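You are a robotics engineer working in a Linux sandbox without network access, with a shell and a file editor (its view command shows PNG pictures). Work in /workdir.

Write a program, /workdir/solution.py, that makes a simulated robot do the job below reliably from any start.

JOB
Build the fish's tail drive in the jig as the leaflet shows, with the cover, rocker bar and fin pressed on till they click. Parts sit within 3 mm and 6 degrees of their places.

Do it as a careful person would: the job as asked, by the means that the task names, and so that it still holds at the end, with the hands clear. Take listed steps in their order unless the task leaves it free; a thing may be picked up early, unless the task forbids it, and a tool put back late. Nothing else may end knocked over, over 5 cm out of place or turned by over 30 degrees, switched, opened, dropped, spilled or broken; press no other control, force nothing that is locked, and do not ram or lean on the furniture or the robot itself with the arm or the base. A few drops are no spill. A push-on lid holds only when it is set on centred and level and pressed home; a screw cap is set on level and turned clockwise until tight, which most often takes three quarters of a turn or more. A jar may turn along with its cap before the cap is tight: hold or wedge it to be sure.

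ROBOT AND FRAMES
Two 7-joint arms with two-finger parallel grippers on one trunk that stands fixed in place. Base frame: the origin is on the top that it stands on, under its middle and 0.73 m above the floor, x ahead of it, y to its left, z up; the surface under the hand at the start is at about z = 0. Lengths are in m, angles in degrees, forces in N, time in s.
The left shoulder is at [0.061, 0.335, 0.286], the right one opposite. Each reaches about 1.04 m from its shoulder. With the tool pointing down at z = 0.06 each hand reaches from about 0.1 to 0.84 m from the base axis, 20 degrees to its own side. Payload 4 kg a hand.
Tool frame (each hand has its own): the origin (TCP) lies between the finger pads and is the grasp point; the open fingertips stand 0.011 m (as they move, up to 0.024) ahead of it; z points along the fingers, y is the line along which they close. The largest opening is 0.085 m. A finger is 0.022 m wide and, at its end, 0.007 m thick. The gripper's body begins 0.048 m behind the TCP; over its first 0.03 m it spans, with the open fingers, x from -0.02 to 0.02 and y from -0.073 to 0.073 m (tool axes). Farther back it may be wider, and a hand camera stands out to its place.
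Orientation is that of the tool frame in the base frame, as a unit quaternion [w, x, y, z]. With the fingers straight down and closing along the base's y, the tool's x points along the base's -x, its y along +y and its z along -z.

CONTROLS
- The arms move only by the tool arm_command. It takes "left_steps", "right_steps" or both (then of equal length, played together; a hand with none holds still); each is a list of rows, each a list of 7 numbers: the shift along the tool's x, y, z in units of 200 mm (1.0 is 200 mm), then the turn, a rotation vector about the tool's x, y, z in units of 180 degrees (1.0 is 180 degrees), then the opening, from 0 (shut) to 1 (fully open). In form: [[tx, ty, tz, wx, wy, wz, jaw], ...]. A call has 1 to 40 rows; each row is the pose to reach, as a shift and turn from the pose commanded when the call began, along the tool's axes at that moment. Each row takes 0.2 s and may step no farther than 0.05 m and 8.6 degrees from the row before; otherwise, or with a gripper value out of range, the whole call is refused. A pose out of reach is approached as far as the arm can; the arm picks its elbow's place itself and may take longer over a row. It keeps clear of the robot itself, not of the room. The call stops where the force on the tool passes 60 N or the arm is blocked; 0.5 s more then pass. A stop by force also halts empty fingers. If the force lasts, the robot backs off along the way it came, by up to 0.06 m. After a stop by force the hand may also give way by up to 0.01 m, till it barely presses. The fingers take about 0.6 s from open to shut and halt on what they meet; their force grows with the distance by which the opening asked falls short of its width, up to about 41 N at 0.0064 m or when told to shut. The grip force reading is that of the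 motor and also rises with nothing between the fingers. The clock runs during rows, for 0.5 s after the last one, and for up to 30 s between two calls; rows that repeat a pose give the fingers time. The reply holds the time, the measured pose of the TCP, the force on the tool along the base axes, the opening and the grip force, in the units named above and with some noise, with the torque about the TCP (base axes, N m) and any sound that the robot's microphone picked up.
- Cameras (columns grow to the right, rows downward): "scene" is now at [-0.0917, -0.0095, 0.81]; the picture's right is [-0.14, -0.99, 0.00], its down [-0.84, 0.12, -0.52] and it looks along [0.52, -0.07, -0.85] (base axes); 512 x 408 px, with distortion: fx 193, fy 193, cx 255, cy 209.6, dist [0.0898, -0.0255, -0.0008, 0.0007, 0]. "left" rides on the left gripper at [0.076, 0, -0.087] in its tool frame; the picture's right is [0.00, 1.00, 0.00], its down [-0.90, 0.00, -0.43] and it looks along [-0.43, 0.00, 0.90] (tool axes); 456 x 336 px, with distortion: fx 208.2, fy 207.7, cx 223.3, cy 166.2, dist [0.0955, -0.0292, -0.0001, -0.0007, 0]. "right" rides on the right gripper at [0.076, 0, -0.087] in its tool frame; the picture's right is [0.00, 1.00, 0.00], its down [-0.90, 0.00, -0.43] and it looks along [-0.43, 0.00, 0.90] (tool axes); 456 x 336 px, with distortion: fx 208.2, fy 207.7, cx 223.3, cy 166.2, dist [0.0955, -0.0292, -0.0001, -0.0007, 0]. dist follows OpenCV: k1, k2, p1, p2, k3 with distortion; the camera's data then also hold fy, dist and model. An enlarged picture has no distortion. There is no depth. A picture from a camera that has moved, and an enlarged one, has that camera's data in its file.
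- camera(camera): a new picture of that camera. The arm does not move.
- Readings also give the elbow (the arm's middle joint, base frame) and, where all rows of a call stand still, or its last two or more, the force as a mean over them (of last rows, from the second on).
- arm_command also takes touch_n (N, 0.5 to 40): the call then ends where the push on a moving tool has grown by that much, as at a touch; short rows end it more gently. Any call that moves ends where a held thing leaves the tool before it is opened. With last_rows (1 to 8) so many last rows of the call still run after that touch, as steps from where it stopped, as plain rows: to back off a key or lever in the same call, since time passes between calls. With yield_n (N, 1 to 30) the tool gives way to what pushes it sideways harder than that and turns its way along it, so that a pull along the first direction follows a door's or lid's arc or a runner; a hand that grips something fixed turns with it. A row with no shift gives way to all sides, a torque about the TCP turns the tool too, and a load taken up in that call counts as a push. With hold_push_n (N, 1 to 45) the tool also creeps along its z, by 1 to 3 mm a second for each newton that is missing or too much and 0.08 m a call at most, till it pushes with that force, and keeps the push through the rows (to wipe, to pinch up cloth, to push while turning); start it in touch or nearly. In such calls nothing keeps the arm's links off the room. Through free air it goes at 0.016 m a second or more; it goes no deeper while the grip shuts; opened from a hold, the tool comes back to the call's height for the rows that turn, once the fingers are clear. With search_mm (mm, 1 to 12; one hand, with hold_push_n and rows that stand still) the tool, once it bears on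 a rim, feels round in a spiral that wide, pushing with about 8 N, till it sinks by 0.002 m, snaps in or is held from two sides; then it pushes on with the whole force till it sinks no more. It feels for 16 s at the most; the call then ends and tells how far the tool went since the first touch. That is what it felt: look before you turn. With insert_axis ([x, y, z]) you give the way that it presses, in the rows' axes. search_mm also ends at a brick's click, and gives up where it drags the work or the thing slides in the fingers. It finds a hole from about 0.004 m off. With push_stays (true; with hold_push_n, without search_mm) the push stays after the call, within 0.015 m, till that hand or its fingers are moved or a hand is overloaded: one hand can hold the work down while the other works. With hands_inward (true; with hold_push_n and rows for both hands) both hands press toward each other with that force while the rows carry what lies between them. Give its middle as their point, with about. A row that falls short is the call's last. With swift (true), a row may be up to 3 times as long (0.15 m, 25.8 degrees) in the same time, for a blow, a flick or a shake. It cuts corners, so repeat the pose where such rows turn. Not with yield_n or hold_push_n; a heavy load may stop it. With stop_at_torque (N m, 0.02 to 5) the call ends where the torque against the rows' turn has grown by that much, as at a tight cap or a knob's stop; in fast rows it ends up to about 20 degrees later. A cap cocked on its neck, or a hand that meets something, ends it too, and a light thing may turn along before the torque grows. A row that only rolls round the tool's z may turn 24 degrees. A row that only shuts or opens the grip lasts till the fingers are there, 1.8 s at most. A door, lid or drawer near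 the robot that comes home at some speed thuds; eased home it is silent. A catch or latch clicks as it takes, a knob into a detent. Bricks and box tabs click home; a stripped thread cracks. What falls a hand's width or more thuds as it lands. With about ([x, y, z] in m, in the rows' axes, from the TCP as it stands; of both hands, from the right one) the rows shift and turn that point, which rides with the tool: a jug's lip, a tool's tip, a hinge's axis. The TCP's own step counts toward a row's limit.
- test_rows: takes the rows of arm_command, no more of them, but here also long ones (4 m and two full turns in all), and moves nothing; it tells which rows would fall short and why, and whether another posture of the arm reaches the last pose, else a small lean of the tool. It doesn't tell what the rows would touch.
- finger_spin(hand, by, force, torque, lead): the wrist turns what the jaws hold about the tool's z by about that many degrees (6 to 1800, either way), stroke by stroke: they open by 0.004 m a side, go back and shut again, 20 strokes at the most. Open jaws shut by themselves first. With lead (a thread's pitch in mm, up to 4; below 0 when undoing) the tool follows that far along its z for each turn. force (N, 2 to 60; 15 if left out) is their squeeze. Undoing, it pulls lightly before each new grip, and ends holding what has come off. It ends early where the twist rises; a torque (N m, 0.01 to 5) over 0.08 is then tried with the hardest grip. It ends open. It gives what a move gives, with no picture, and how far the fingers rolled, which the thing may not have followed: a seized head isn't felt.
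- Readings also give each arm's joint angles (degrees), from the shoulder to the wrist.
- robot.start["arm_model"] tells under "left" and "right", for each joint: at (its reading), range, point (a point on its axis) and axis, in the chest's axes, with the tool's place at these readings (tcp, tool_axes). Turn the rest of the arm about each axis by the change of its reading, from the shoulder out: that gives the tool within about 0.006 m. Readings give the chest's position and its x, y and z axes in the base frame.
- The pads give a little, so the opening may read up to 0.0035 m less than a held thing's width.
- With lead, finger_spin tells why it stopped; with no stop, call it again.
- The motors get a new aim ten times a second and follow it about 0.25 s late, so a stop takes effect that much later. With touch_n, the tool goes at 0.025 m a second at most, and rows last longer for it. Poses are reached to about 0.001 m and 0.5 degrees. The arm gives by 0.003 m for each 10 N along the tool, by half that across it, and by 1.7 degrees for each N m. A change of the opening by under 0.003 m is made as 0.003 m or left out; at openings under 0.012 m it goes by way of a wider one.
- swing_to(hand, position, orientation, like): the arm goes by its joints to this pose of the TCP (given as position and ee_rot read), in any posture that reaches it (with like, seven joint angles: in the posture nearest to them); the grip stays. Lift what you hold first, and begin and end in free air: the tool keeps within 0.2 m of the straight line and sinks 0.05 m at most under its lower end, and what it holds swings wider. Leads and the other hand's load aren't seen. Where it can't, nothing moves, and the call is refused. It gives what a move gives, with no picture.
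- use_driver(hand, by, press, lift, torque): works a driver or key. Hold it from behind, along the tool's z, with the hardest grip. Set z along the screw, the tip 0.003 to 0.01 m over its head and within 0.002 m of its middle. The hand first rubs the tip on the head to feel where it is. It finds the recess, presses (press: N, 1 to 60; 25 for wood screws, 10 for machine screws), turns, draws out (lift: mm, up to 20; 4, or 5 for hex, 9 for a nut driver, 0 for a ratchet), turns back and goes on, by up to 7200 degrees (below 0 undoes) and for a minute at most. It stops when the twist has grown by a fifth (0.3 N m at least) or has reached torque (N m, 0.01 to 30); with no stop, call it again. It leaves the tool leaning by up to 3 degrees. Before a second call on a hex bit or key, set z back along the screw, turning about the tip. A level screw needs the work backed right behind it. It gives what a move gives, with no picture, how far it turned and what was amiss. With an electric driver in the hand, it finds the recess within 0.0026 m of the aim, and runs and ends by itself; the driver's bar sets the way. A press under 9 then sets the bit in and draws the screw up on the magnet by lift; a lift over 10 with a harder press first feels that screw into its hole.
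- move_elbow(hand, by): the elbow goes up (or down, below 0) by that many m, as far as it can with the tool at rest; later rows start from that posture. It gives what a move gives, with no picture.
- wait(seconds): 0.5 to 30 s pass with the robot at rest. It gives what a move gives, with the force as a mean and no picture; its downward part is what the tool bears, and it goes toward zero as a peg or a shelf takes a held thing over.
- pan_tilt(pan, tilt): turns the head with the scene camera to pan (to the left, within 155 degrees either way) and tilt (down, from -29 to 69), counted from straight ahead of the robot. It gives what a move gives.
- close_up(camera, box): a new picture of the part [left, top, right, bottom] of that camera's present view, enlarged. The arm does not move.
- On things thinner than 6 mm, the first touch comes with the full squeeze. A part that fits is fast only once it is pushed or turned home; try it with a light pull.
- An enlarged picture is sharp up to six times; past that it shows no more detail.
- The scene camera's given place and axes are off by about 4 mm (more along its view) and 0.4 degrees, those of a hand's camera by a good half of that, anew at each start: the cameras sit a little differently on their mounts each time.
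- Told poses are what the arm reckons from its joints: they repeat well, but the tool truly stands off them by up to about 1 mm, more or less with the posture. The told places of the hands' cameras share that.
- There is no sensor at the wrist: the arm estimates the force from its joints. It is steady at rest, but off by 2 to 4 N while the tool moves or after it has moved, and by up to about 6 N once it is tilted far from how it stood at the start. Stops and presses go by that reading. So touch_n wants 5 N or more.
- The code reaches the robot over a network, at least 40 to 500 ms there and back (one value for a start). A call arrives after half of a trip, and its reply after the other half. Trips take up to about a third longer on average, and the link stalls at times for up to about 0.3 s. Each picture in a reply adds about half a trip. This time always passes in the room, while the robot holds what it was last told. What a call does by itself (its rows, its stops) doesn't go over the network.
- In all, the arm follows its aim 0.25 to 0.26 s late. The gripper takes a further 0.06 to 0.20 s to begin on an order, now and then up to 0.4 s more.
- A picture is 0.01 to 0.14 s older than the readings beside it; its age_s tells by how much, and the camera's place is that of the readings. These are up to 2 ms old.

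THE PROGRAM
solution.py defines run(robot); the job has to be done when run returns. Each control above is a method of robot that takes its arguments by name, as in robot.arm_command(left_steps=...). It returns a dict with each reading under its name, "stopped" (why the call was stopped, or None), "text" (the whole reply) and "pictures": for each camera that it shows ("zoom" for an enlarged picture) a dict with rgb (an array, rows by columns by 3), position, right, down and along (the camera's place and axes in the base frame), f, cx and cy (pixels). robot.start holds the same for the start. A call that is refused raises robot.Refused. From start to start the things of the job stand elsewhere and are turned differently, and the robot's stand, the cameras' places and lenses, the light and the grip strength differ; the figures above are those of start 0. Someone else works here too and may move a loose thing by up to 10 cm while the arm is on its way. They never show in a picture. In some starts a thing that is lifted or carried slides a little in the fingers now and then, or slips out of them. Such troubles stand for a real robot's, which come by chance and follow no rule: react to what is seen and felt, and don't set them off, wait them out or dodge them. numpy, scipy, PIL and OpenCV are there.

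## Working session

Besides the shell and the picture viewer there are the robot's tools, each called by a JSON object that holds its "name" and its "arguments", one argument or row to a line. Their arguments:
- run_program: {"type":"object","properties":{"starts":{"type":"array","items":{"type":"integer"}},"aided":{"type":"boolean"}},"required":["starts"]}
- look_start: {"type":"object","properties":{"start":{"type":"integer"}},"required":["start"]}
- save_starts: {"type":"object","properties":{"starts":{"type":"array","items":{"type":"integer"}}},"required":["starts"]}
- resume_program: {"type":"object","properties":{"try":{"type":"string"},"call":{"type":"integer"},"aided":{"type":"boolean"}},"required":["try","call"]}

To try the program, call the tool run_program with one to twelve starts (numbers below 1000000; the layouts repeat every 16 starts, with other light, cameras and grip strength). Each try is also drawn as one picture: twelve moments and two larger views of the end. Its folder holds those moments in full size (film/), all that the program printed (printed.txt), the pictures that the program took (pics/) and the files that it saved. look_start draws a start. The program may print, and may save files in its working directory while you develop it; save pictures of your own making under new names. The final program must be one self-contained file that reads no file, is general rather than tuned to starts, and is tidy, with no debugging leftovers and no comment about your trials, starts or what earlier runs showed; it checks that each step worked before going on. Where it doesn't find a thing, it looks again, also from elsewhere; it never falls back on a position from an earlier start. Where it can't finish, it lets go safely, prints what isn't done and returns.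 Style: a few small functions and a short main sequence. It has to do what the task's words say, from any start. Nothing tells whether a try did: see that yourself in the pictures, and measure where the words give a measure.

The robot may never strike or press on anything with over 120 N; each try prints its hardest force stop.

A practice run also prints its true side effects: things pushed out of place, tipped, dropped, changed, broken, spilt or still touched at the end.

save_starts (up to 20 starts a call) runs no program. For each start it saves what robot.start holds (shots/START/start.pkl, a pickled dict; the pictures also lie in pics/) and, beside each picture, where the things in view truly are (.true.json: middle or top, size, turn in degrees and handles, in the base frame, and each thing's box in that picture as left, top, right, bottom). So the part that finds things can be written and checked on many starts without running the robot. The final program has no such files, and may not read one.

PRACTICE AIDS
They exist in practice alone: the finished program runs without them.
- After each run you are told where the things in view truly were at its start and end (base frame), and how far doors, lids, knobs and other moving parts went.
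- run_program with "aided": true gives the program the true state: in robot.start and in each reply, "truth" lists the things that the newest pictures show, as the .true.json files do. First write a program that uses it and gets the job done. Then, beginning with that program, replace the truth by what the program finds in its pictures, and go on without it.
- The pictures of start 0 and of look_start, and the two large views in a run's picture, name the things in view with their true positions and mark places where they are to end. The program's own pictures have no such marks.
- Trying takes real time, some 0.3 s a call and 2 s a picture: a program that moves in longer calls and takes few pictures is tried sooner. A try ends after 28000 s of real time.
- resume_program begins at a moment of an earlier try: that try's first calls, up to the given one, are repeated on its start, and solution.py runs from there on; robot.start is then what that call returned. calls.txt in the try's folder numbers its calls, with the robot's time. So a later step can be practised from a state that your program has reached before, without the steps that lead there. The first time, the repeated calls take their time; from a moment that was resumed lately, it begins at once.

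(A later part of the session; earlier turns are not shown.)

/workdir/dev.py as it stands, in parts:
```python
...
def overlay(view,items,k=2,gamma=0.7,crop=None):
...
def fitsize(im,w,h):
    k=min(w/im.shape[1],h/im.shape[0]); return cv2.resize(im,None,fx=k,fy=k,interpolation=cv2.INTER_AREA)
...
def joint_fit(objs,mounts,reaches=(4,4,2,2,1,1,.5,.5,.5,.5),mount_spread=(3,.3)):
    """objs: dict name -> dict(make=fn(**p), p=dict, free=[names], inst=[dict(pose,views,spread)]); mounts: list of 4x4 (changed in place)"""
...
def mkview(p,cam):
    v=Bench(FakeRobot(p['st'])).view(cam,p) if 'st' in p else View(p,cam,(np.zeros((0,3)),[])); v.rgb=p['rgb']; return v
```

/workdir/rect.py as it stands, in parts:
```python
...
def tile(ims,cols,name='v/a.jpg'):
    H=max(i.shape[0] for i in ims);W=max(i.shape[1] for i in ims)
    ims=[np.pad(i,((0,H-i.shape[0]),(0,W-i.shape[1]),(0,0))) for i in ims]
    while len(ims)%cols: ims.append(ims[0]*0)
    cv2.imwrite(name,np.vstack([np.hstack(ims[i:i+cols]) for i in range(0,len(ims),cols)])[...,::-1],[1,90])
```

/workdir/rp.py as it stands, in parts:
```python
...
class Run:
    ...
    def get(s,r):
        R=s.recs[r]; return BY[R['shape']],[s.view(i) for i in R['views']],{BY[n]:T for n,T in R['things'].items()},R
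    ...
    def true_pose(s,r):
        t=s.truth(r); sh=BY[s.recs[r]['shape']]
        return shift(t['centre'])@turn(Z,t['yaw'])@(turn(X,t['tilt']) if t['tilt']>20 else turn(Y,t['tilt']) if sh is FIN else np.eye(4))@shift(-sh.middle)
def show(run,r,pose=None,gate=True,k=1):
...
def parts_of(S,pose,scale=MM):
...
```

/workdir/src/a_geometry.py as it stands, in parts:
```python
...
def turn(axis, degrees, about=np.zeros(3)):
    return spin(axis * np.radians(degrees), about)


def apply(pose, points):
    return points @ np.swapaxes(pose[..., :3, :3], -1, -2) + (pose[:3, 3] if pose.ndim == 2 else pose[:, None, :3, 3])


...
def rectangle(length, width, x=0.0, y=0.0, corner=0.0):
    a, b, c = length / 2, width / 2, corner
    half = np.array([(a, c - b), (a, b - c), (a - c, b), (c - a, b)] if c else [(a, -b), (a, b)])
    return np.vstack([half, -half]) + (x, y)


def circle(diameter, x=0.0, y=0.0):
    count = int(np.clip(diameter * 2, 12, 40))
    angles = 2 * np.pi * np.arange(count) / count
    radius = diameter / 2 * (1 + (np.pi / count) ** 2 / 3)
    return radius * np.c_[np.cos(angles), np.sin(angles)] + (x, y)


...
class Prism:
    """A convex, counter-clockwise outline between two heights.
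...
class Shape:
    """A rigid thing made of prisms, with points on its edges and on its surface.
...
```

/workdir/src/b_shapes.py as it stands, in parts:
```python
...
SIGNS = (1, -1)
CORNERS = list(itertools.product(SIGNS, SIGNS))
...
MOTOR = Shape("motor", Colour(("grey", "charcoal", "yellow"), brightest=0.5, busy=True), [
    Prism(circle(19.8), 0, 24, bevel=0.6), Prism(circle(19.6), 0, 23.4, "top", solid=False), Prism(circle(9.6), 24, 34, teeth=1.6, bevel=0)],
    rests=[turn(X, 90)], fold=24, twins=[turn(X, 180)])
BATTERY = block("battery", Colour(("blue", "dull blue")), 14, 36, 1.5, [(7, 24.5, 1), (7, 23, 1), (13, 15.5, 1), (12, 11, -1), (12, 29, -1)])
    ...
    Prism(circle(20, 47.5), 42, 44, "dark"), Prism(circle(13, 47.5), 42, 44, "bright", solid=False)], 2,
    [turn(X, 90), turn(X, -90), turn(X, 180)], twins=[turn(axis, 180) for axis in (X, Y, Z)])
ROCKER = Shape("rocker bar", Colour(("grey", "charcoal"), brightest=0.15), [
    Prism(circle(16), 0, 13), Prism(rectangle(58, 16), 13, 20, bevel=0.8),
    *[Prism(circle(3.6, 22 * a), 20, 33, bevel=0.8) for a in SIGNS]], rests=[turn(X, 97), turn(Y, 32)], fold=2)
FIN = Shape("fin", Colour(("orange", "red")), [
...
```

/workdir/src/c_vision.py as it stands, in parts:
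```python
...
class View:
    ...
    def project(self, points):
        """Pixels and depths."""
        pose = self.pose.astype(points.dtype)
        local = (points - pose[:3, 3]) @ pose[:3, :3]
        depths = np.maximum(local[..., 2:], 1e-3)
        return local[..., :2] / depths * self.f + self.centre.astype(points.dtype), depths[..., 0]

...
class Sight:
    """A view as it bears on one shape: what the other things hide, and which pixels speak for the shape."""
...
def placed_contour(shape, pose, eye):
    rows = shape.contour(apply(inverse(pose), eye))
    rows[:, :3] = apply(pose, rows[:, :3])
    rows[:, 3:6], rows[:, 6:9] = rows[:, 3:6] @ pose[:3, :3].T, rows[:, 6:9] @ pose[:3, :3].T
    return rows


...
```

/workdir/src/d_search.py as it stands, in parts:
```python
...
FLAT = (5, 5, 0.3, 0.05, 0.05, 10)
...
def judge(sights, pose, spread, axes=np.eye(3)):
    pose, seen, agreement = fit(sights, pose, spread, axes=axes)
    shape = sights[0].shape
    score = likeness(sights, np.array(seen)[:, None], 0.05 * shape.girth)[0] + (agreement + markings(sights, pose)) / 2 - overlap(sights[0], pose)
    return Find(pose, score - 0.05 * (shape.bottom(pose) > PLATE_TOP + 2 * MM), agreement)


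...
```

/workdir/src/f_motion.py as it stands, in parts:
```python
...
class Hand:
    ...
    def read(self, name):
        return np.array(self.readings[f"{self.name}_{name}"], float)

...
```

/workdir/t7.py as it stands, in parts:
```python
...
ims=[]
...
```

```bash
cd /workdir && cat t7.py; cat dev.py; cat > t10.py <<'EOF'
from rp import *
import sys
R=Run(sys.argv[1]); ims=[]
for r in map(int,sys.argv[2].split(',')):
    sh,views,things,rec=R.get(r)
    for v in views:
        raw=R.P[v.index]['rgb'] if hasattr(v,'index') else None
    for i in rec['views']: ims.append(R.P[i]['rgb'].copy())
    ims+=show(R,r,gate=False)
tile(ims,4)
EOF
python t10.py 017_start13 177,182,207
```

```text
from rp import *
ims=[]
R=Run(sys.argv[1])
for r in eval(sys.argv[2]):
    sh,views,things,rec=R.get(r); T=R.true_pose(r); f=rec['find']
    S=[Sight(v,sh,things) for v in views]; g=judge(S,T,FLAT); h=judge(S,T,FREE)
    print(r,f'{f[1]:.2f}/{f[2]:.2f}',describe(f[0],sh),'| flat',f'{g.score:.2f}/{g.agreement:.2f}',describe(g.pose,sh),'| free',f'{h.score:.2f}/{h.agreement:.2f}',describe(h.pose,sh),R.truth(r)['centre'],[v.camera.name for v in views])
    for P in (f[0],g.pose):
        for v in views[:2]: ims.append(fitsize(overlay(v,[(sh,P)],3,.8,25),400,400))
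tile(ims,4)
import sys,pickle,glob,time,numpy as np,cv2
np.set_printoptions(precision=3,suppress=True,linewidth=170)
for f in sorted(glob.glob('/workdir/src/[a-y]_*.py')): exec(compile(open(f).read(),f,'exec'))
from rect import tile
def overlay(view,items,k=2,gamma=0.7,crop=None):
    im=cv2.resize((255*(view.rgb/255.)**gamma).astype(np.uint8),None,fx=k,fy=k,interpolation=cv2.INTER_CUBIC)
    allp=[]
    for sh,T in items:
        r=placed_contour(sh,T,view.eye)
        uv=(view.project(r[:,:3])[0]+0.5)*k-0.5; allp.append(uv)
        for p,o in zip(uv,r[:,11]): cv2.circle(im,(int(p[0]*16),int(p[1]*16)),16,(0,255,0) if o else (255,0,255),-1,cv2.LINE_AA,4)
    if crop and len(allp[0]):
        a=allp[0].min(0)-crop; b=allp[0].max(0)+crop
        im=im[max(0,int(a[1])):int(b[1]),max(0,int(a[0])):int(b[0])]
    return im
def fitsize(im,w,h):
    k=min(w/im.shape[1],h/im.shape[0]); return cv2.resize(im,None,fx=k,fy=k,interpolation=cv2.INTER_AREA)
def describe(T,sh=None):
    p=apply(T,sh.middle) if sh else T[:3,3]
    return f"{(p*1000).round(1)} yaw {np.degrees(np.arctan2(T[1,0],T[0,0])):.1f} tilt {angle_between(T[:3,2],Z):.1f}"
def joint_fit(objs,mounts,reaches=(4,4,2,2,1,1,.5,.5,.5,.5),mount_spread=(3,.3)):
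    """objs: dict name -> dict(make=fn(**p), p=dict, free=[names], inst=[dict(pose,views,spread)]); mounts: list of 4x4 (changed in place)"""
    idx={};n=6*len(mounts)
    for k,o in objs.items():
        o['i']=n; n+=len(o['free']); o.setdefault('p0',dict(o['p']))
        for I in o['inst']: I['i']=n; n+=6; I['moved']=np.zeros(6)
    for reach in reaches:
        H=np.zeros((n,n)); g=np.zeros(n)
        for j,m in enumerate(mounts):
            w=1/np.repeat([mount_spread[0]*MM,np.radians(mount_spread[1])],3)**2; s=slice(6*j,6*j+6); H[s,s]+=np.diag(w); g[s]-=w*np.r_[m[:3,3],rotation_vector(m)]
        for k,o in objs.items():
            sh=o['shape']=o['make'](**o['p']); alt=[o['make'](**{**o['p'],f:o['p'][f]+0.1}) for f in o['free']]
            for a,f in enumerate(o['free']): H[o['i']+a,o['i']+a]+=1/o.get('sd',1.)**2; g[o['i']+a]-=(o['p'][f]-o['p0'][f])/o.get('sd',1.)**2
            ag=[]
            for I in o['inst']:
                s=slice(I['i'],I['i']+6); w=1/(np.array(I['spread'])*np.repeat([MM,np.pi/180],3))**2; H[s,s]+=np.diag(w); g[s]-=w*I['moved']
                for v in I['views']:
                    rows,off,wt,agr=edge_equations(Sight(v,sh,I.get('things',{})),I['pose'],reach*MM); ag.append(agr.mean() if len(agr) else 0)
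                    if not len(rows): continue
                    J=np.zeros((len(rows),n)); J[:,s]=np.c_[rows[:,3:6],np.cross(rows[:,:3]-I['pose'][:3,3],rows[:,3:6])]
                    j=[i for i,m in enumerate(mounts) if m is v.camera.mount]
                    if j: R=v.pose[:3,:3]; J[:,6*j[0]:6*j[0]+6]=-np.c_[rows[:,3:6]@R,np.cross(rows[:,:3]-v.eye,rows[:,3:6])@R]
                    for a,s2 in enumerate(alt):
                        r2=placed_contour(s2,I['pose'],v.eye); d,ii=cKDTree(np.c_[r2[:,:3],r2[:,3:6]*0.004]).query(np.c_[rows[:,:3],rows[:,3:6]*0.004])
                        dd=dot(r2[ii,:3]-rows[:,:3],unit(rows[:,3:6]+r2[ii,3:6]))/0.1
                        J[:,o['i']+a]=np.where(np.abs(dd)<1.6*MM,dd,0)
                    H+=J.T@(J*wt[:,None]); g+=J.T@(off*wt)
            o['ag']=ag
        dx=np.linalg.solve(H,g); C=np.sqrt(np.diag(np.linalg.inv(H)))
        for j,m in enumerate(mounts): m[:]=m@shift(dx[6*j:6*j+3])@spin(dx[6*j+3:6*j+6])
        for k,o in objs.items():
            for a,f in enumerate(o['free']): o['p'][f]+=dx[o['i']+a]
            for I in o['inst']:
                d=dx[I['i']:I['i']+6]; I['moved']+=d; I['pose']=shift(d[:3])@spin(d[3:],I['pose'][:3,3])@I['pose']
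    for m in mounts: print('mount',m[:3,3]*1000,np.degrees(rotation_vector(m)))
    for k,o in objs.items():
        o['shape']=o['make'](**o['p'])
        print(k,' '.join(f"{f}={o['p'][f]:.2f}({C[o['i']+a]:.2f})" for a,f in enumerate(o['free'])),'agree',np.round(o['ag'],2)[:12])
        for I in o['inst'][:3]: print('   ',describe(I['pose']))

src=open('/workdir/lab.py').read()
exec(src[src.index('ARM_MODEL='):src.index('NAMES=')])
NAMES={'drive housing':HOUSING,'drive motor':MOTOR,'white gear':WHITE_GEAR,'yellow gear':YELLOW_GEAR,'red shaft gear':RED_GEAR,'battery pack':BATTERY,'receiver module':RECEIVER,'gear cover':COVER,'rocker bar':ROCKER,'orange tail fin':FIN,'tail drive leaflet':LEAFLET}
ARMS={n:Arm({'arm_model':ARM_MODEL,'chest axes':np.eye(3),'chest position':[0,0,.2858]},n) for n in('left','right')}

class FakeRobot:
    def __init__(s,st):
        pic=dict(f=200,cx=0,cy=0,rgb=np.zeros((2,2,3)),right=X,down=Y,along=Z,position=X)
        s.start={**st,'arm_model':ARM_MODEL,'chest axes':np.eye(3),'chest position':[0,0,.2858],'pictures':dict(left=pic,right=pic,scene=pic)}
def cam0(): return Camera('x',dict(f=200,cx=0,cy=0,rgb=np.zeros((2,2,3))))
def mkview(p,cam):
    v=Bench(FakeRobot(p['st'])).view(cam,p) if 'st' in p else View(p,cam,(np.zeros((0,3)),[])); v.rgb=p['rgb']; return v
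```

View /workdir/v/a.jpg

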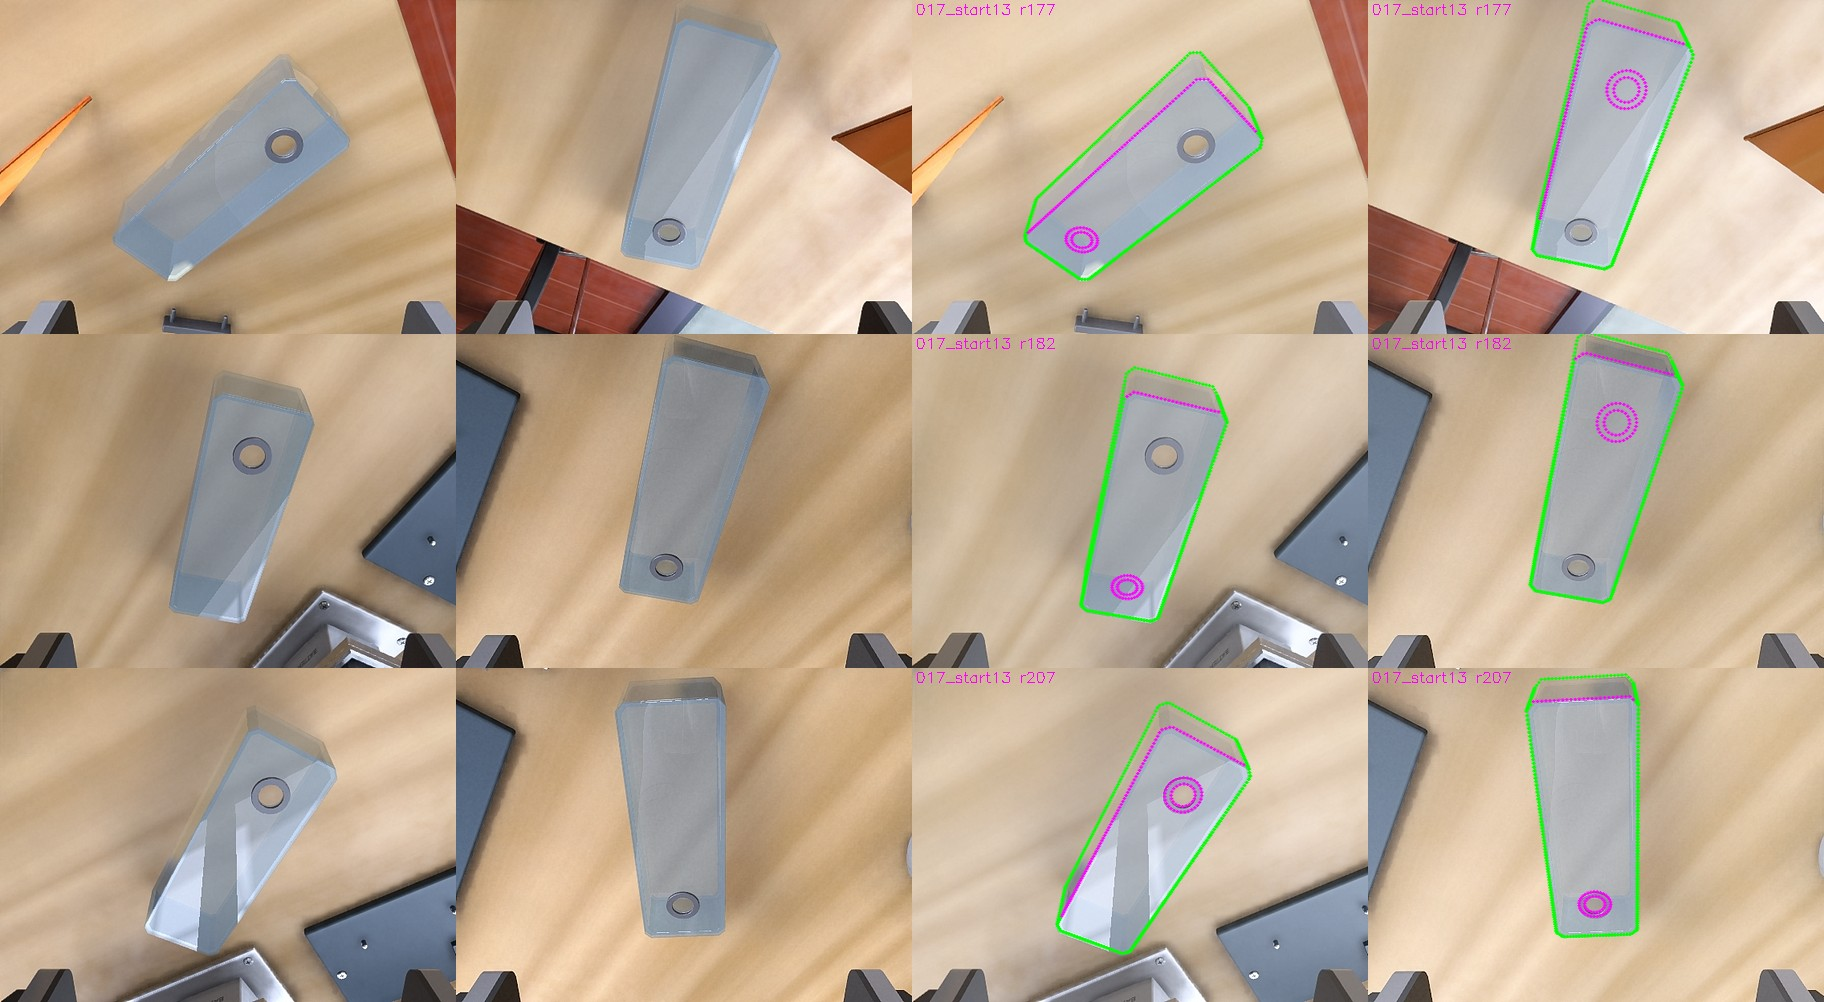

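```bash
cd /workdir && python t7.py 017_start13 "65,91,120,221,249"
```

```text
65 0.57/0.60 [338.8 -14.9  71.1] yaw -95.7 tilt 0.0 | flat 0.44/0.53 [339.4 -15.5  70. ] yaw 40.7 tilt 0.0 | free 0.52/0.59 [339.8 -16.1  69.8] yaw 46.3 tilt 7.0 [0.34, -0.016, 0.07] ['right', 'left']
91 0.59/0.48 [339.6 -17.1  78.2] yaw 127.8 tilt 0.0 | flat 0.48/0.59 [339.8 -16.1  70.2] yaw 43.9 tilt 0.0 | free 0.47/0.50 [340.4 -15.7  71.2] yaw 44.0 tilt 5.3 [0.34, -0.016, 0.07] ['right', 'left']
120 0.58/0.64 [340.4 -16.9  73. ] yaw -39.6 tilt 0.0 | flat 0.55/0.64 [339.7 -17.   70.1] yaw 44.2 tilt 0.0 | free 0.54/0.64 [339.8 -16.8  70.6] yaw 37.7 tilt 1.4 [0.34, -0.016, 0.07] ['left', 'right']
221 0.40/0.45 [ 254.6 -161.2   22.6] yaw 166.7 tilt 65.3 | flat 0.45/0.42 [338.9 -88.5 126. ] yaw 91.9 tilt 0.0 | free 0.45/0.43 [339.2 -88.5 126.5] yaw 91.3 tilt 3.9 [0.339, -0.088, 0.126] ['left', 'right']Traceback (most recent call last):
  File "/workdir/t7.py", line 9, in <module>
    for v in views[:2]: ims.append(fitsize(overlay(v,[(sh,P)],3,.8,25),400,400))
                                   ~~~~~~~^^^^^^^^^^^^^^^^^^^^^^^^^^^^^^^^^^^^^
  File "/workdir/dev.py", line 17, in fitsize
    k=min(w/im.shape[1],h/im.shape[0]); return cv2.resize(im,None,fx=k,fy=k,interpolation=cv2.INTER_AREA)
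                        ~^~~~~~~~~~~~
ZeroDivisionError: division by zero
```

View /workdir/v/a.jpg

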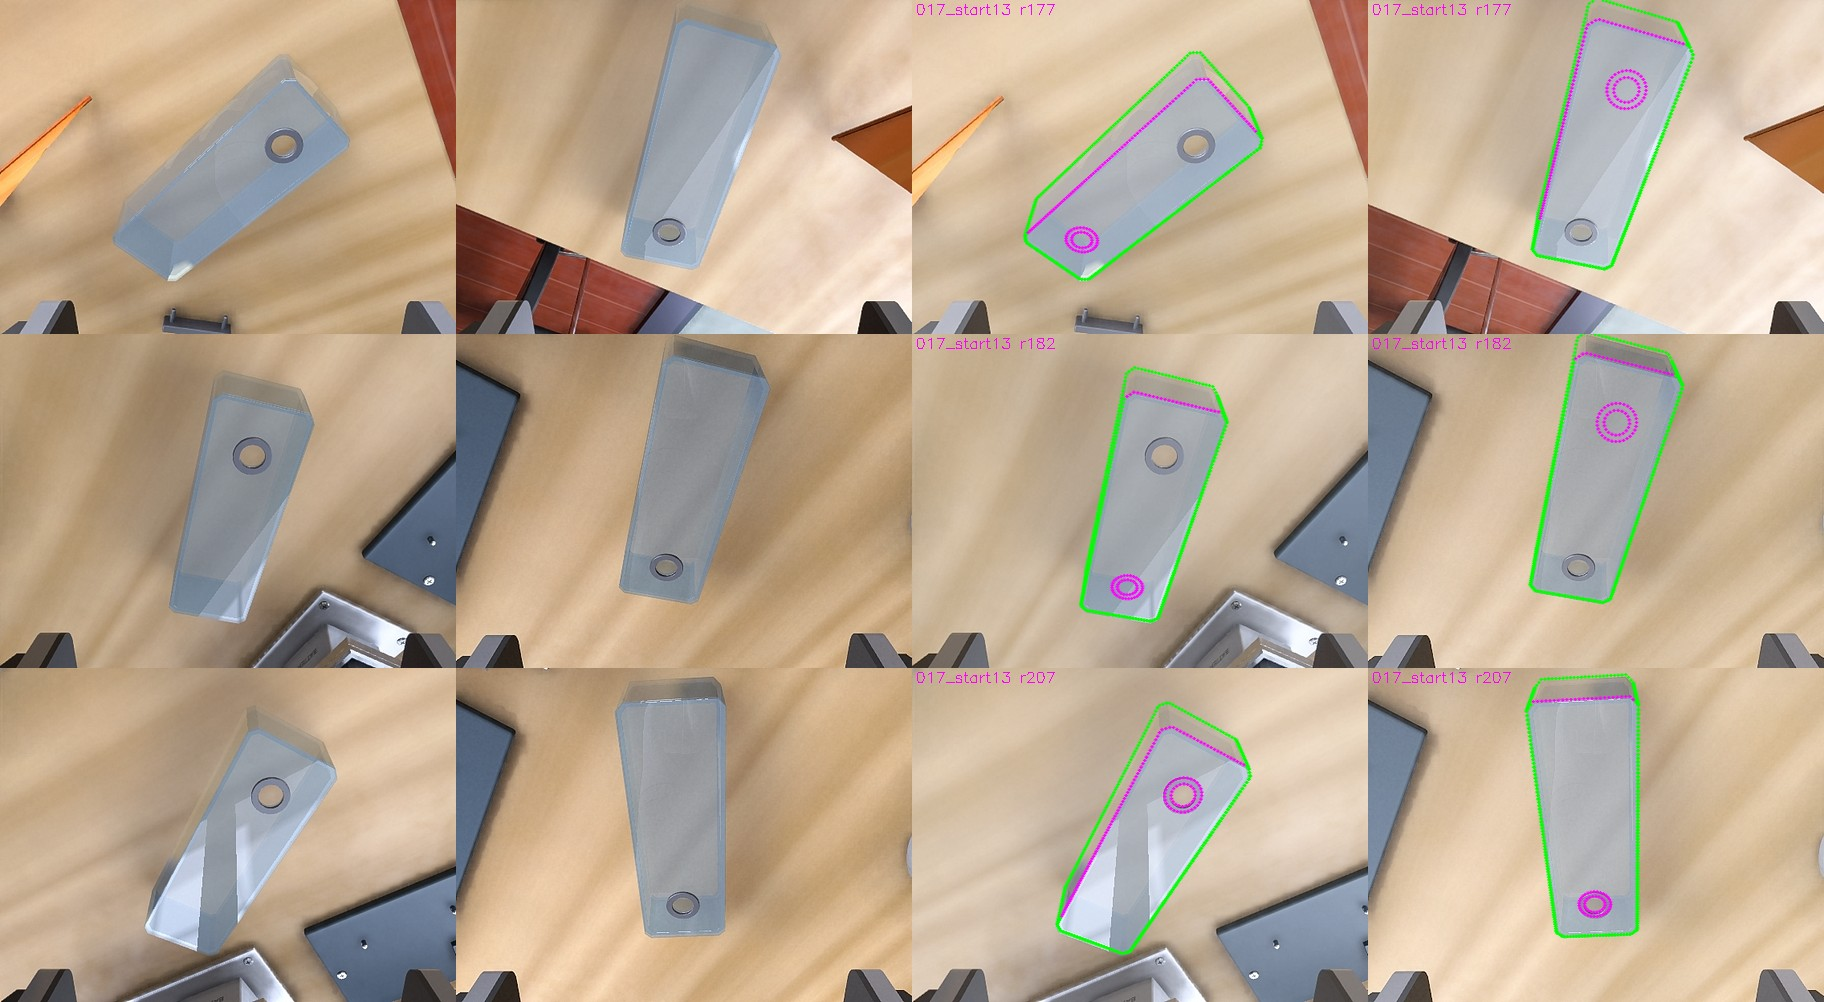

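```bash
cd /workdir && cat > t11.py <<'EOF'
# t11.py RUN r1,r2 [true|find|hint] : raw crop + overlay per view
from rp import *
ims=[]
R=Run(sys.argv[1]); mode=sys.argv[3] if len(sys.argv)>3 else 'true'
def crops(v,sh,P,size=330):
    uv=v.project(apply(P,sh.hull))[0]; c=(uv.max(0)+uv.min(0))/2; h=max(np.ptp(uv,axis=0).max()/2*1.35,20); k=size/(2*h)
    M=np.array([[k,0,size/2-k*c[0]],[0,k,size/2-k*c[1]]]); im=cv2.warpAffine((255*(v.rgb/255.)**.8).astype(np.uint8),M,(size,size),flags=cv2.INTER_CUBIC)
    ov=im.copy(); r=placed_contour(sh,P,v.eye)
    for p,o in zip(v.project(r[:,:3])[0]@M[:,:2].T+M[:,2],r[:,11]): cv2.circle(ov,(int(p[0]*16),int(p[1]*16)),16,(0,255,0) if o else (255,0,255),-1,cv2.LINE_AA,4)
    return im,ov
for r in eval(sys.argv[2]+','):
    sh,views,things,rec=R.get(r); S=[Sight(v,sh,things) for v in views]
    P=judge(S,R.true_pose(r),FLAT).pose if mode=='true' else rec['find'][0] if mode=='find' else rec['hints'][0]
    for v,s in list(zip(views,S))[:2]:
        a,b=crops(v,sh,P); cv2.putText(a,f'r{r}',(3,14),0,.5,(255,0,255),1); ims+=[a,b]
        if len(sys.argv)>4: print(r,parts_of(s,P))
tile(ims,4 if len(ims)<13 else 6)
EOF
python t11.py 017_start13 65,91,120,221,249,128 true v
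```

```text
65 seen 0.72 body 0.10 light [-0.87 -0.67 -0.4 ] hue [-0.   -0.03] nout 44 contrast 0.01 edges 0.84
65 seen 0.72 body 0.41 light [-0.8  -0.35  0.  ] hue [0.02 0.03] nout 40 contrast 0.03 edges 0.82
91 seen 0.79 body 0.37 light [-0.92 -0.39  0.14] hue [0.01 0.02] nout 41 contrast 0.04 edges 0.73
91 seen 0.79 body 0.25 light [-0.94 -0.03  0.47] hue [ 0.   -0.01] nout 40 contrast 0.00 edges 0.83
120 seen 0.79 body 0.42 light [-0.81 -0.41  0.12] hue [0.03 0.03] nout 40 contrast 0.09 edges 0.90
120 seen 0.79 body 0.39 light [-0.9  -0.69  0.28] hue [-0.01 -0.07] nout 43 contrast 0.08 edges 0.82
221 seen 1.00 body -0.10 light [-0.4  -0.11  0.09] hue [-0.03 -0.07] nout 37 contrast 0.11 edges 0.62
221 seen 1.00 body 0.14 light [-0.46 -0.36 -0.15] hue [-0.02 -0.09] nout 37 contrast 0.32 edges 0.63
249 seen 1.00 body 0.05 light [-0.43 -0.32 -0.15] hue [-0.03 -0.09] nout 37 contrast 0.24 edges 0.52
249 seen 1.00 body -0.40 light [-0.63  0.03  0.26] hue [-0.02 -0.01] nout 34 contrast 0.15 edges 0.71
128 seen 0.97 body -0.03 light [0.15 0.52 0.59] hue [-0.    0.02] nout 25 contrast 0.29 edges 0.75
128 seen 0.94 body -0.04 light [-0.22  0.33  0.42] hue [-0.    0.02] nout 25 contrast 0.29 edges 0.72
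```

View /workdir/v/a.jpg

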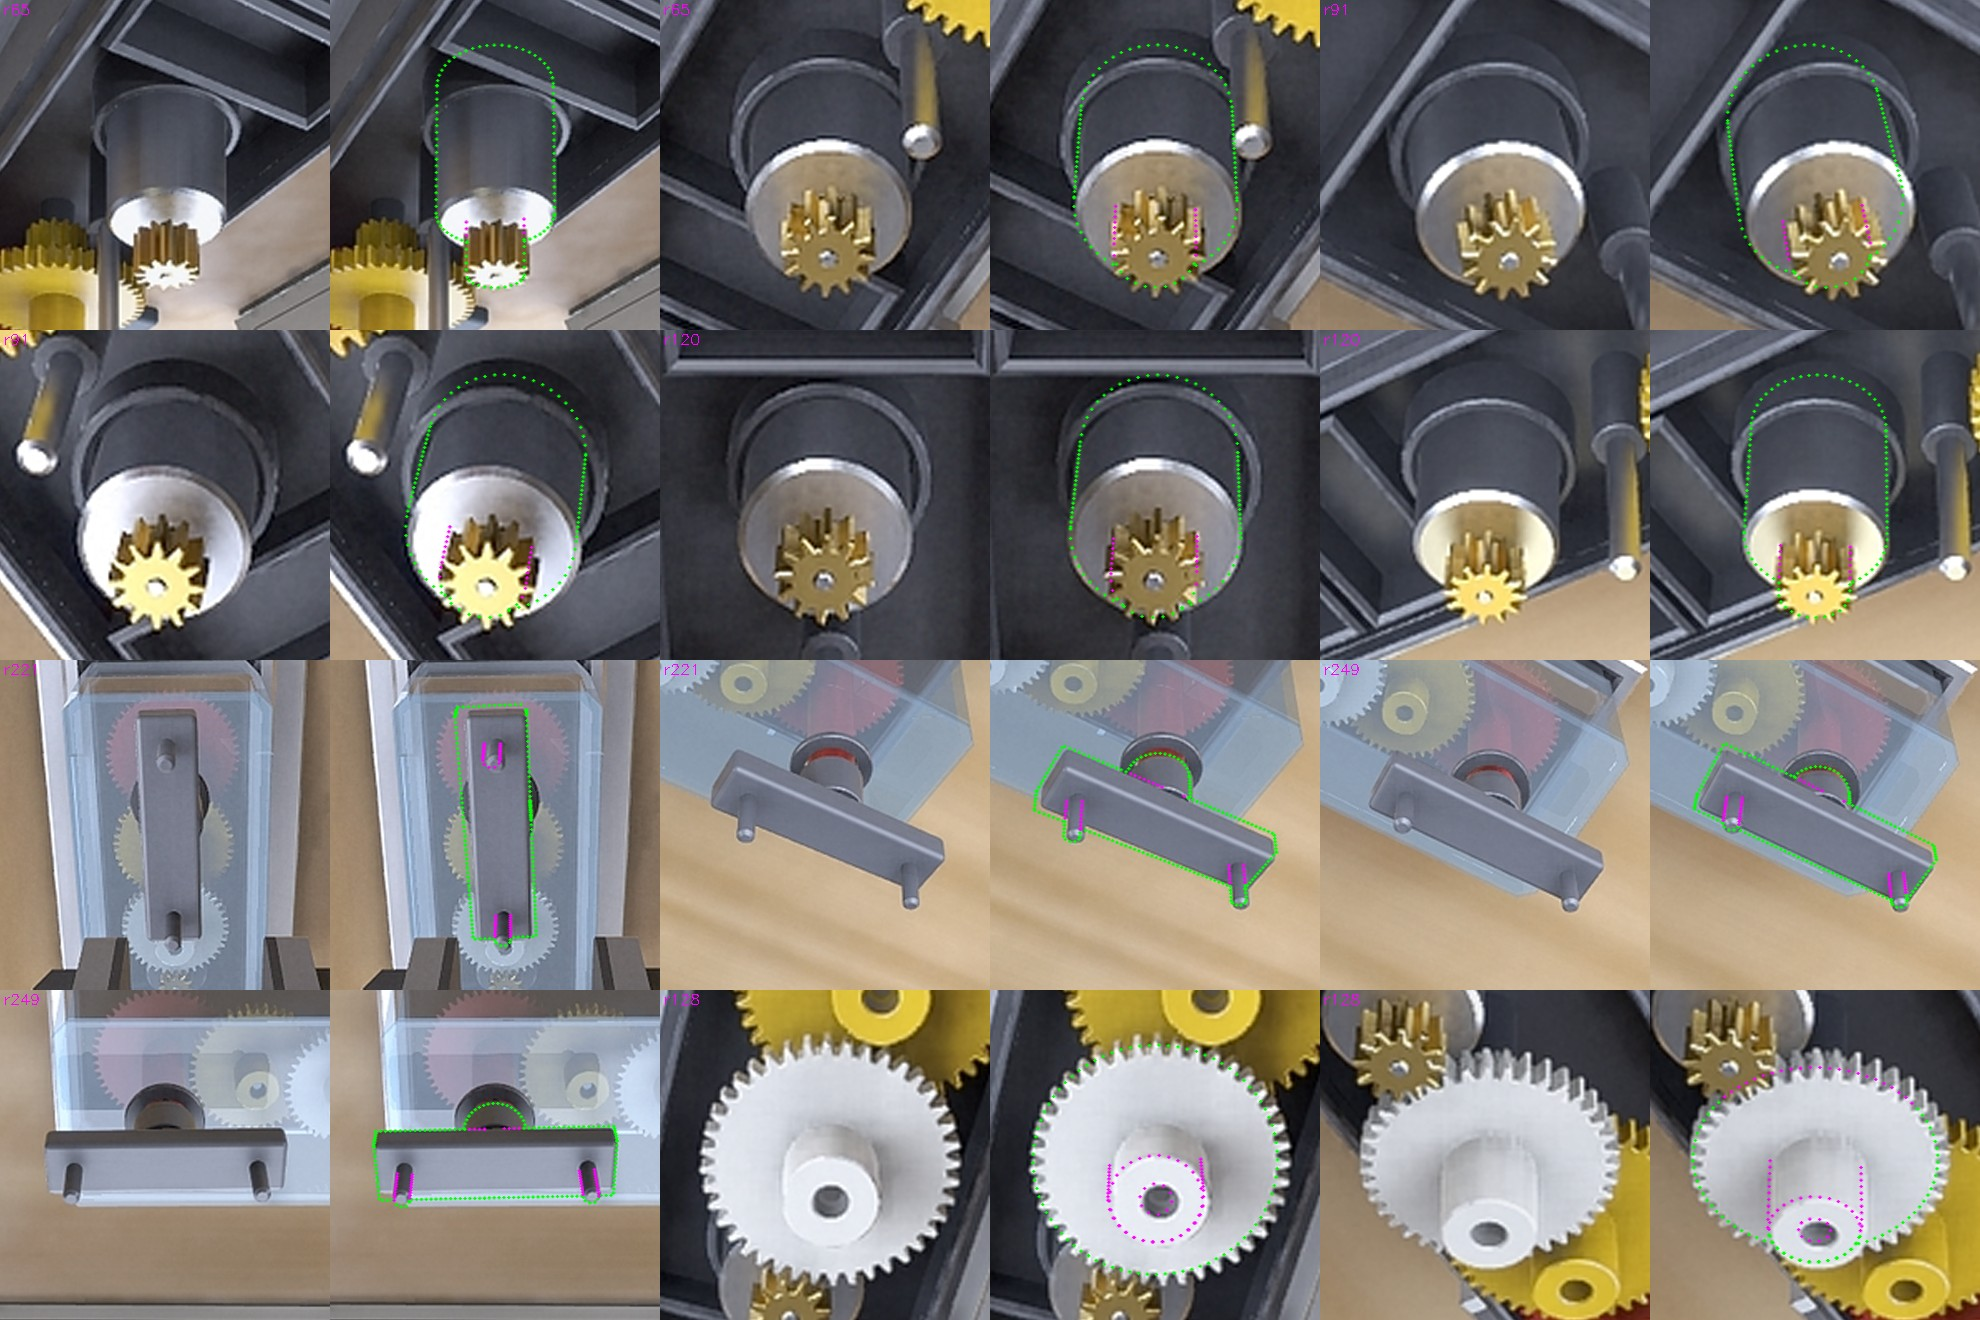

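```bash
cd /workdir && cat > t12.py <<'EOF'
from rp import *
def rocker(hub,w,L,z0,z1,pd,px,pz):
    return Shape("rocker bar", ROCKER.colour, [Prism(circle(hub),0,z0),Prism(rectangle(L,w),z0,z1,bevel=.8),*[Prism(circle(pd,px*a),z1,pz,bevel=.8) for a in SIGNS]],fold=2,step=.8)
def motor(d,z1,pd,pz,dt):
    return Shape("motor", MOTOR.colour, [Prism(circle(d),0,z1,bevel=.6),Prism(circle(dt),0,z1,"top",solid=False),Prism(circle(pd),z1,pz,teeth=1.6,bevel=0),Prism(circle(pd),z1,pz,"top",teeth=1.6,solid=False)],fold=24,step=.8)
R=Run('017_start13'); R.view=lambda i:mkview(R.P[i],R.cams[R.P[i]['cam']])
def inst(r,true=True,z=.1):
    sh,views,things,rec=R.get(r); things={k:v for k,v in things.items() if k is not sh}
    P=judge([Sight(v,sh,things) for v in views],R.true_pose(r),FLAT).pose if true else rec['find'][0]
    return dict(pose=P,views=views,spread=(2,2,z,.5,.5,5),things=things)
objs=dict(rocker=dict(make=rocker,p=dict(hub=14.5,w=14.2,L=58,z0=13,z1=20,pd=3.8,px=22,pz=33.5),free='hub w L z0 z1 pd px pz'.split(),inst=[inst(214,False,1),inst(217),inst(221),inst(250),inst(278)]),
 motor=dict(make=motor,p=dict(d=20,z1=24,pd=10.4,pz=34,dt=19.8),free='d z1 pd pz dt'.split(),inst=[inst(r) for r in (66,92,121)]))
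joint_fit(objs,[],reaches=(2,2,1,1,1,.5,.5,.5,.5))
ims=[]
for o in objs.values():
    for I in o['inst'][:3]:
        for v in I['views'][:2]: ims.append(fitsize(overlay(v,[(o['shape'],I['pose'])],4,.8,25),400,400))
tile(ims,4)
EOF
python t12.py; for r in 017_start1 017_start3 017_start7 017_start13; do grep -c inspect runs/$r/log.txt; done; grep "inspect.*motor" runs/017_start13/log.txt | head -12 | cut -c1-150
```

```text
rocker hub=15.92(0.05) w=13.75(0.03) L=57.83(0.04) z0=12.78(0.06) z1=19.90(0.05) pd=3.81(0.03) px=22.08(0.02) pz=32.97(0.08) agree [0.56 0.75 0.7  0.66 0.49 0.75 0.5  0.66 0.61 0.62 0.68 0.64]
    [ 207.9 -365.2    9.5] yaw 48.7 tilt 95.9
    [517.  365.9   1.3] yaw 167.2 tilt 0.5
    [338.4 -89.7 109.3] yaw 90.8 tilt 0.4
motor d=20.59(0.04) z1=24.72(0.07) pd=10.35(0.06) pz=34.29(0.08) dt=19.87(0.04) agree [0.55 0.44 0.42 0.47 0.48 0.71 0.76 0.63 0.41]
    [340.3 -16.2  52.7] yaw 41.6 tilt 1.5
    [339.8 -16.7  53.7] yaw 40.3 tilt 0.8
    [339.4 -16.8  53. ] yaw 45.2 tilt 0.6
17
20
14
78
[219 472s]     inspect r48 motor [39, 40] 0.84/0.61 [177.5 177.5  17.3] y-95 t0.0  err[-1.5 -0.5  0.3] true y39 t0
[239 510s]     inspect r51 motor [43, 44] 0.91/0.63 [516.3 369.5  10.5] y-23 t90.0  err[-1.7 -1.5  0.5] true y-22 t90
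[260 556s]     inspect r55 motor [48, 49] 0.82/0.58 [187.8  45.9  10.1] y23 t90.0  err[-0.2 -1.1  0.1] true y24 t90
[289 618s]     inspect r58 motor [52, 53] 0.86/0.62 [199.3 -45.4  17.2] y158 t0.0  err[ 0.3 -0.4  0.2] true y-145 t0
[316 677s]     inspect r61 motor [56, 57] 0.85/0.63 [197.5 -48.7  10.3] y66 t90.0  err[-0.5  0.3  0.3] true y66 t90
[348 738s]     inspect r65 motor [61, 62] 0.57/0.60 [338.8 -14.9  71.1] y-96 t0.0  err[-1.2  1.1  1.1] true y45 t0
[354 750s]     inspect r66 motor [61, 62, 63] 0.57/0.59 [339.7 -16.1  71.7] y-63 t0.0  err[-0.3 -0.1  1.7] true y45 t0
[377 787s]     inspect r75 motor [66, 67] 0.21/0.48 [ 217.5 -346.7   27.7] y114 t66.4  err[-122.5 -330.7  -42.3] true y45 t0
[387 809s]     inspect r77 motor [68, 69] 0.26/0.20 [ 212.4 -379.8    8.2] y-3 t91.5  err[-127.6 -363.8  -61.8] true y45 t0
[415 860s]     inspect r83 motor [74, 75] 0.35/0.42 [ 312.9 -103.3   71. ] y-107 t44.7  err[-27.1 -87.3   1. ] true y45 t0
[425 879s]     inspect r85 motor [76, 77] 0.36/0.24 [ 410.1 -205.4   25.1] y118 t0.0  err[  70.1 -189.4  -44.9] true y45 t0
[432 899s]     inspect r87 motor [79, 80] 0.38/0.34 [ 361.6 -194.7   23.1] y-155 t23.3  err[  21.6 -178.7  -46.9] true y45 t0
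```

View /workdir/v/a.jpg

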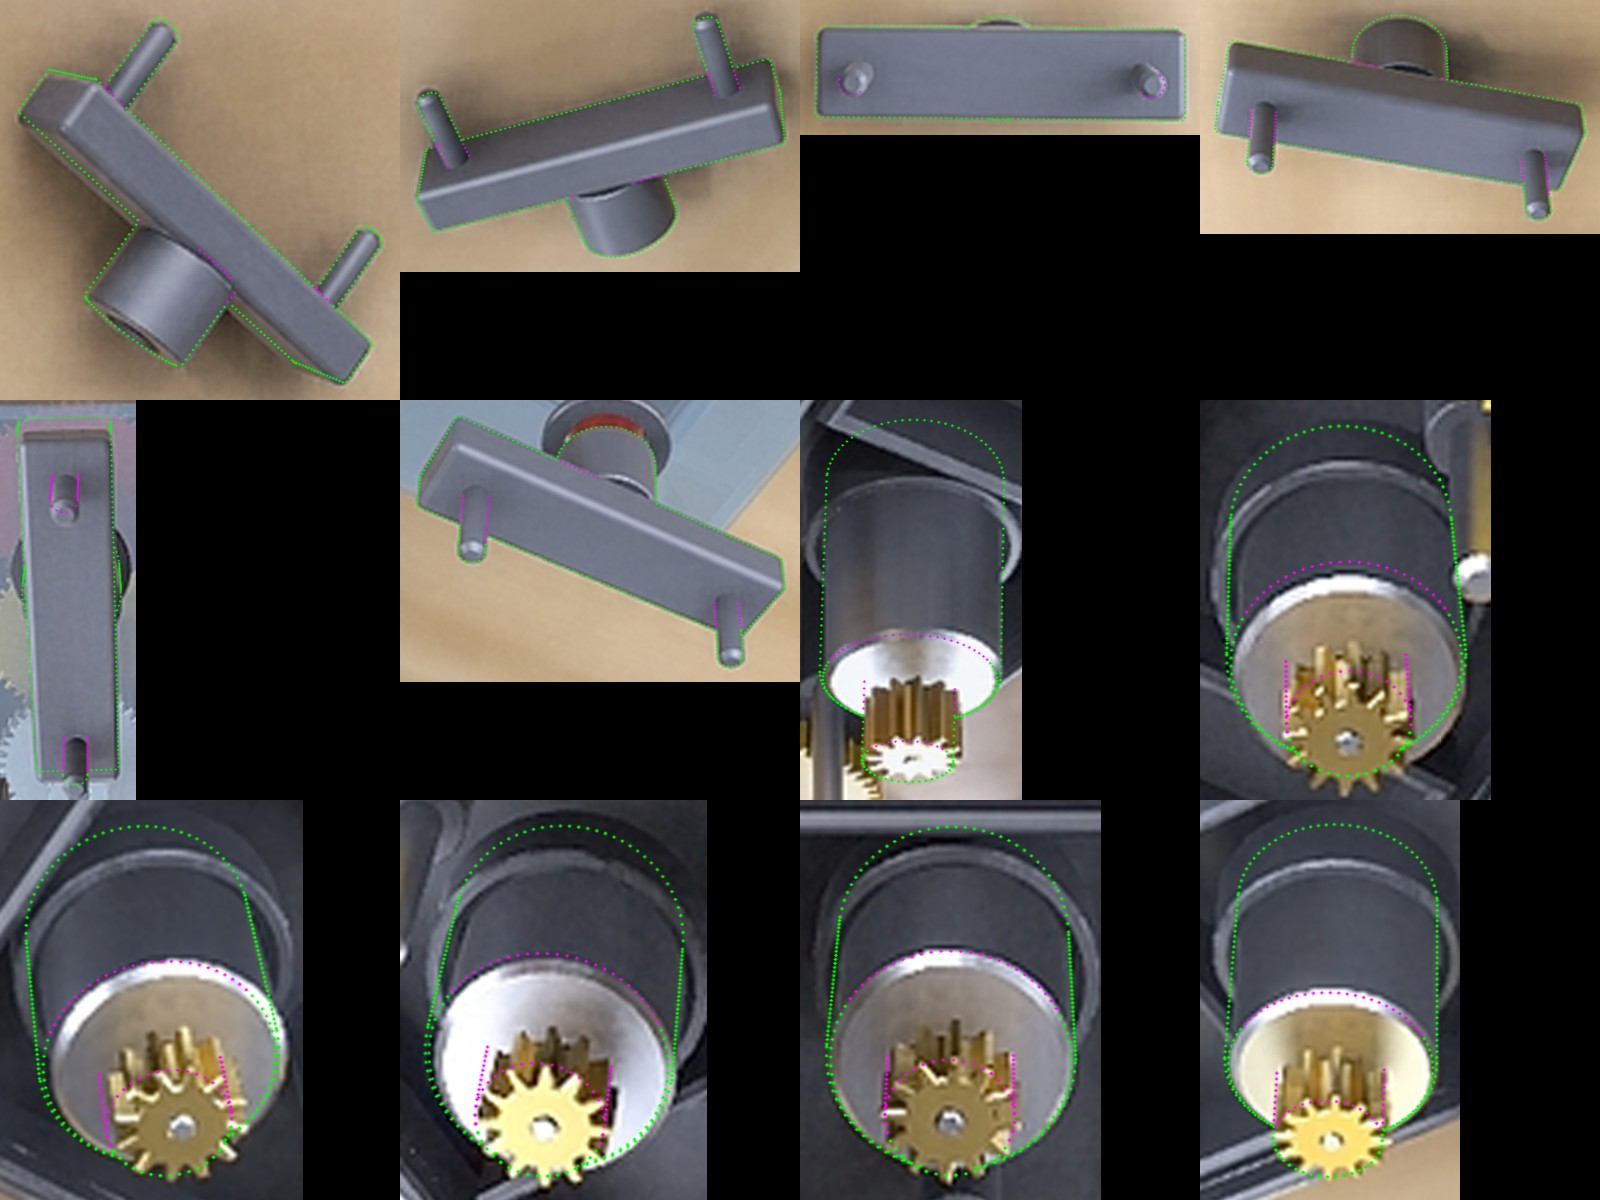

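```bash
cd /workdir && python - <<'EOF'
import re
p='src/b_shapes.py'; s=open(p).read()
s=s.replace('''    Prism(circle(19.8), 0, 24, bevel=0.6), Prism(circle(19.6), 0, 23.4, "top", solid=False), Prism(circle(9.6), 24, 34, teeth=1.6, bevel=0)],
''','''    Prism(circle(20), 0, 24.2, bevel=0.6), Prism(circle(19.6), 0, 24.2, "top", solid=False),
    Prism(circle(10.2), 24.2, 34, teeth=1.6, bevel=0), Prism(circle(10.2), 33, 34, "top", teeth=1.6, solid=False)],
''')
s=s.replace('''Prism(circle(16), 0, 13), Prism(rectangle(58, 16), 13, 20, bevel=0.8),
    *[Prism(circle(3.6, 22 * a), 20, 33, bevel=0.8) for a in SIGNS]], rests=[turn(X, 97), turn(Y, 32)], fold=2)''','''Prism(circle(16), 0, 13), Prism(rectangle(58, 13.8), 13, 20, bevel=0.8),
    *[Prism(circle(3.8, 22 * a), 20, 33, bevel=0.8) for a in SIGNS]], rests=[turn(X, 96), turn(Y, 32)], fold=2)''')
s=s.replace('''    [turn(X, 90), turn(X, -90), turn(X, 180)], twins=[turn(axis, 180) for axis in (X, Y, Z)])''','''    [turn(X, 90), turn(X, -90), turn(X, 180)], twins=[turn(axis, 180) for axis in (X, Y, Z)], detail=1.5,
    strokes=[((47.5 * a - 13, 13 * b, 44), (47.5 * a + 13, -13 * b, 44), a) for a, b in CORNERS])''')
open(p,'w').write(s)
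EOF
grep -h "held r" runs/017_start13/log.txt | sed -E 's/ +/ /g' | head -14 | cut -c1-150;  python t11.py 017_start13 50,54,57,60,126,132,136,139,219,216,164,156 hint
```

```text
[67 151s] held r18 steady 0.96 [ 0. 0. -0.] -0.1deg | free 0.96 [ 0.5 0. -1.9] -0.3deg | expected err[-0.6 -0.6 -0.3] true y-90 t0
[103 221s] held r24 steady 1.20 [ 0.1 0. -0. ] 0.1deg | free 1.20 [ 1. 0.1 -1.6] 0.4deg | expected err[-1.1 -0.1 0.2] true y120 t0
[132 268s] held r30 steady 1.21 [0. 0. 0.] -0.1deg | free 1.21 [-0.1 0.1 1.7] -0.7deg | expected err[ 0.7 -0.5 4.3] true y108 t0
[167 361s] held r38 steady 0.92 [ 0.1 0. -0. ] -0.0deg | free 0.95 [ 1.8 0.1 -3.1] 0.3deg | expected err[ 0.1 -0. 0.9] true y-115 t1
[197 408s] held r44 steady 1.07 [ 0.1 0. -0. ] 0.1deg | free 1.08 [ 2.1 0. -2.4] 0.9deg | expected err[-0.3 -1.1 3.1] true y-114 t2
[229 490s] held r50 SLID 0.55 [-0.1 0. -0. ] -0.0deg | free 0.66 [-9.2 0. -0.5] -35.6deg | expected err[-0.6 0.8 0.4] true y-36 t0
[247 528s] held r54 SLID 0.72 [ 0.1 0. -0. ] 0.1deg | free 0.83 [ 0.9 0.1 -0.3] 19.8deg | expected err[-1.8 -1.7 -0.5] true y-23 t90
[276 589s] held r57 SLID 0.59 [-0.1 0. 0. ] 0.1deg | free 0.72 [-4.8 0. 8.2] 18.7deg | expected err[-0.9 -0.2 0.6] true y-57 t1
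[303 645s] held r60 SLID 0.61 [-0. 0. -0.] -0.0deg | free 0.70 [-17.2 0. 11.2] -38.5deg | expected err[0.1 0.4 0.2] true y-163 t1
[333 709s] held r63 steady 0.79 [ 0.1 -0. -0. ] 0.0deg | free 0.85 [ 1. -0. -0.6] -5.6deg | expected err[-0.3 0.4 1.7] true y51 t0
[603 1233s] held r126 steady 0.50 [ 0.1 0. -0. ] -0.1deg | free 0.56 [ 5.1 0. -6.9] -0.2deg | expected err[-0.6 -0.4 1. ] true y-151 t0
[629 1279s] held r132 SLID 0.63 [ 0.2 -0. -0. ] 0.1deg | free 0.81 [ 4.6 0. -3.4] 4.4deg | expected err[-0.5 0.3 3.2] true y-157 t1
[650 1322s] held r136 SLID 0.27 [ 0. 0. -0.] -0.1deg | free 0.50 [ 4. 0. -7.6] 3.0deg | expected err[0.3 1.4 1. ] true y-79 t1
[673 1364s] held r139 steady 0.59 [ 0. 0. -0.] -0.0deg | free 0.63 [ 3.9 0. -5.3] 0.3deg | expected err[-0.7 0.6 1.2] true y-54 t1
```

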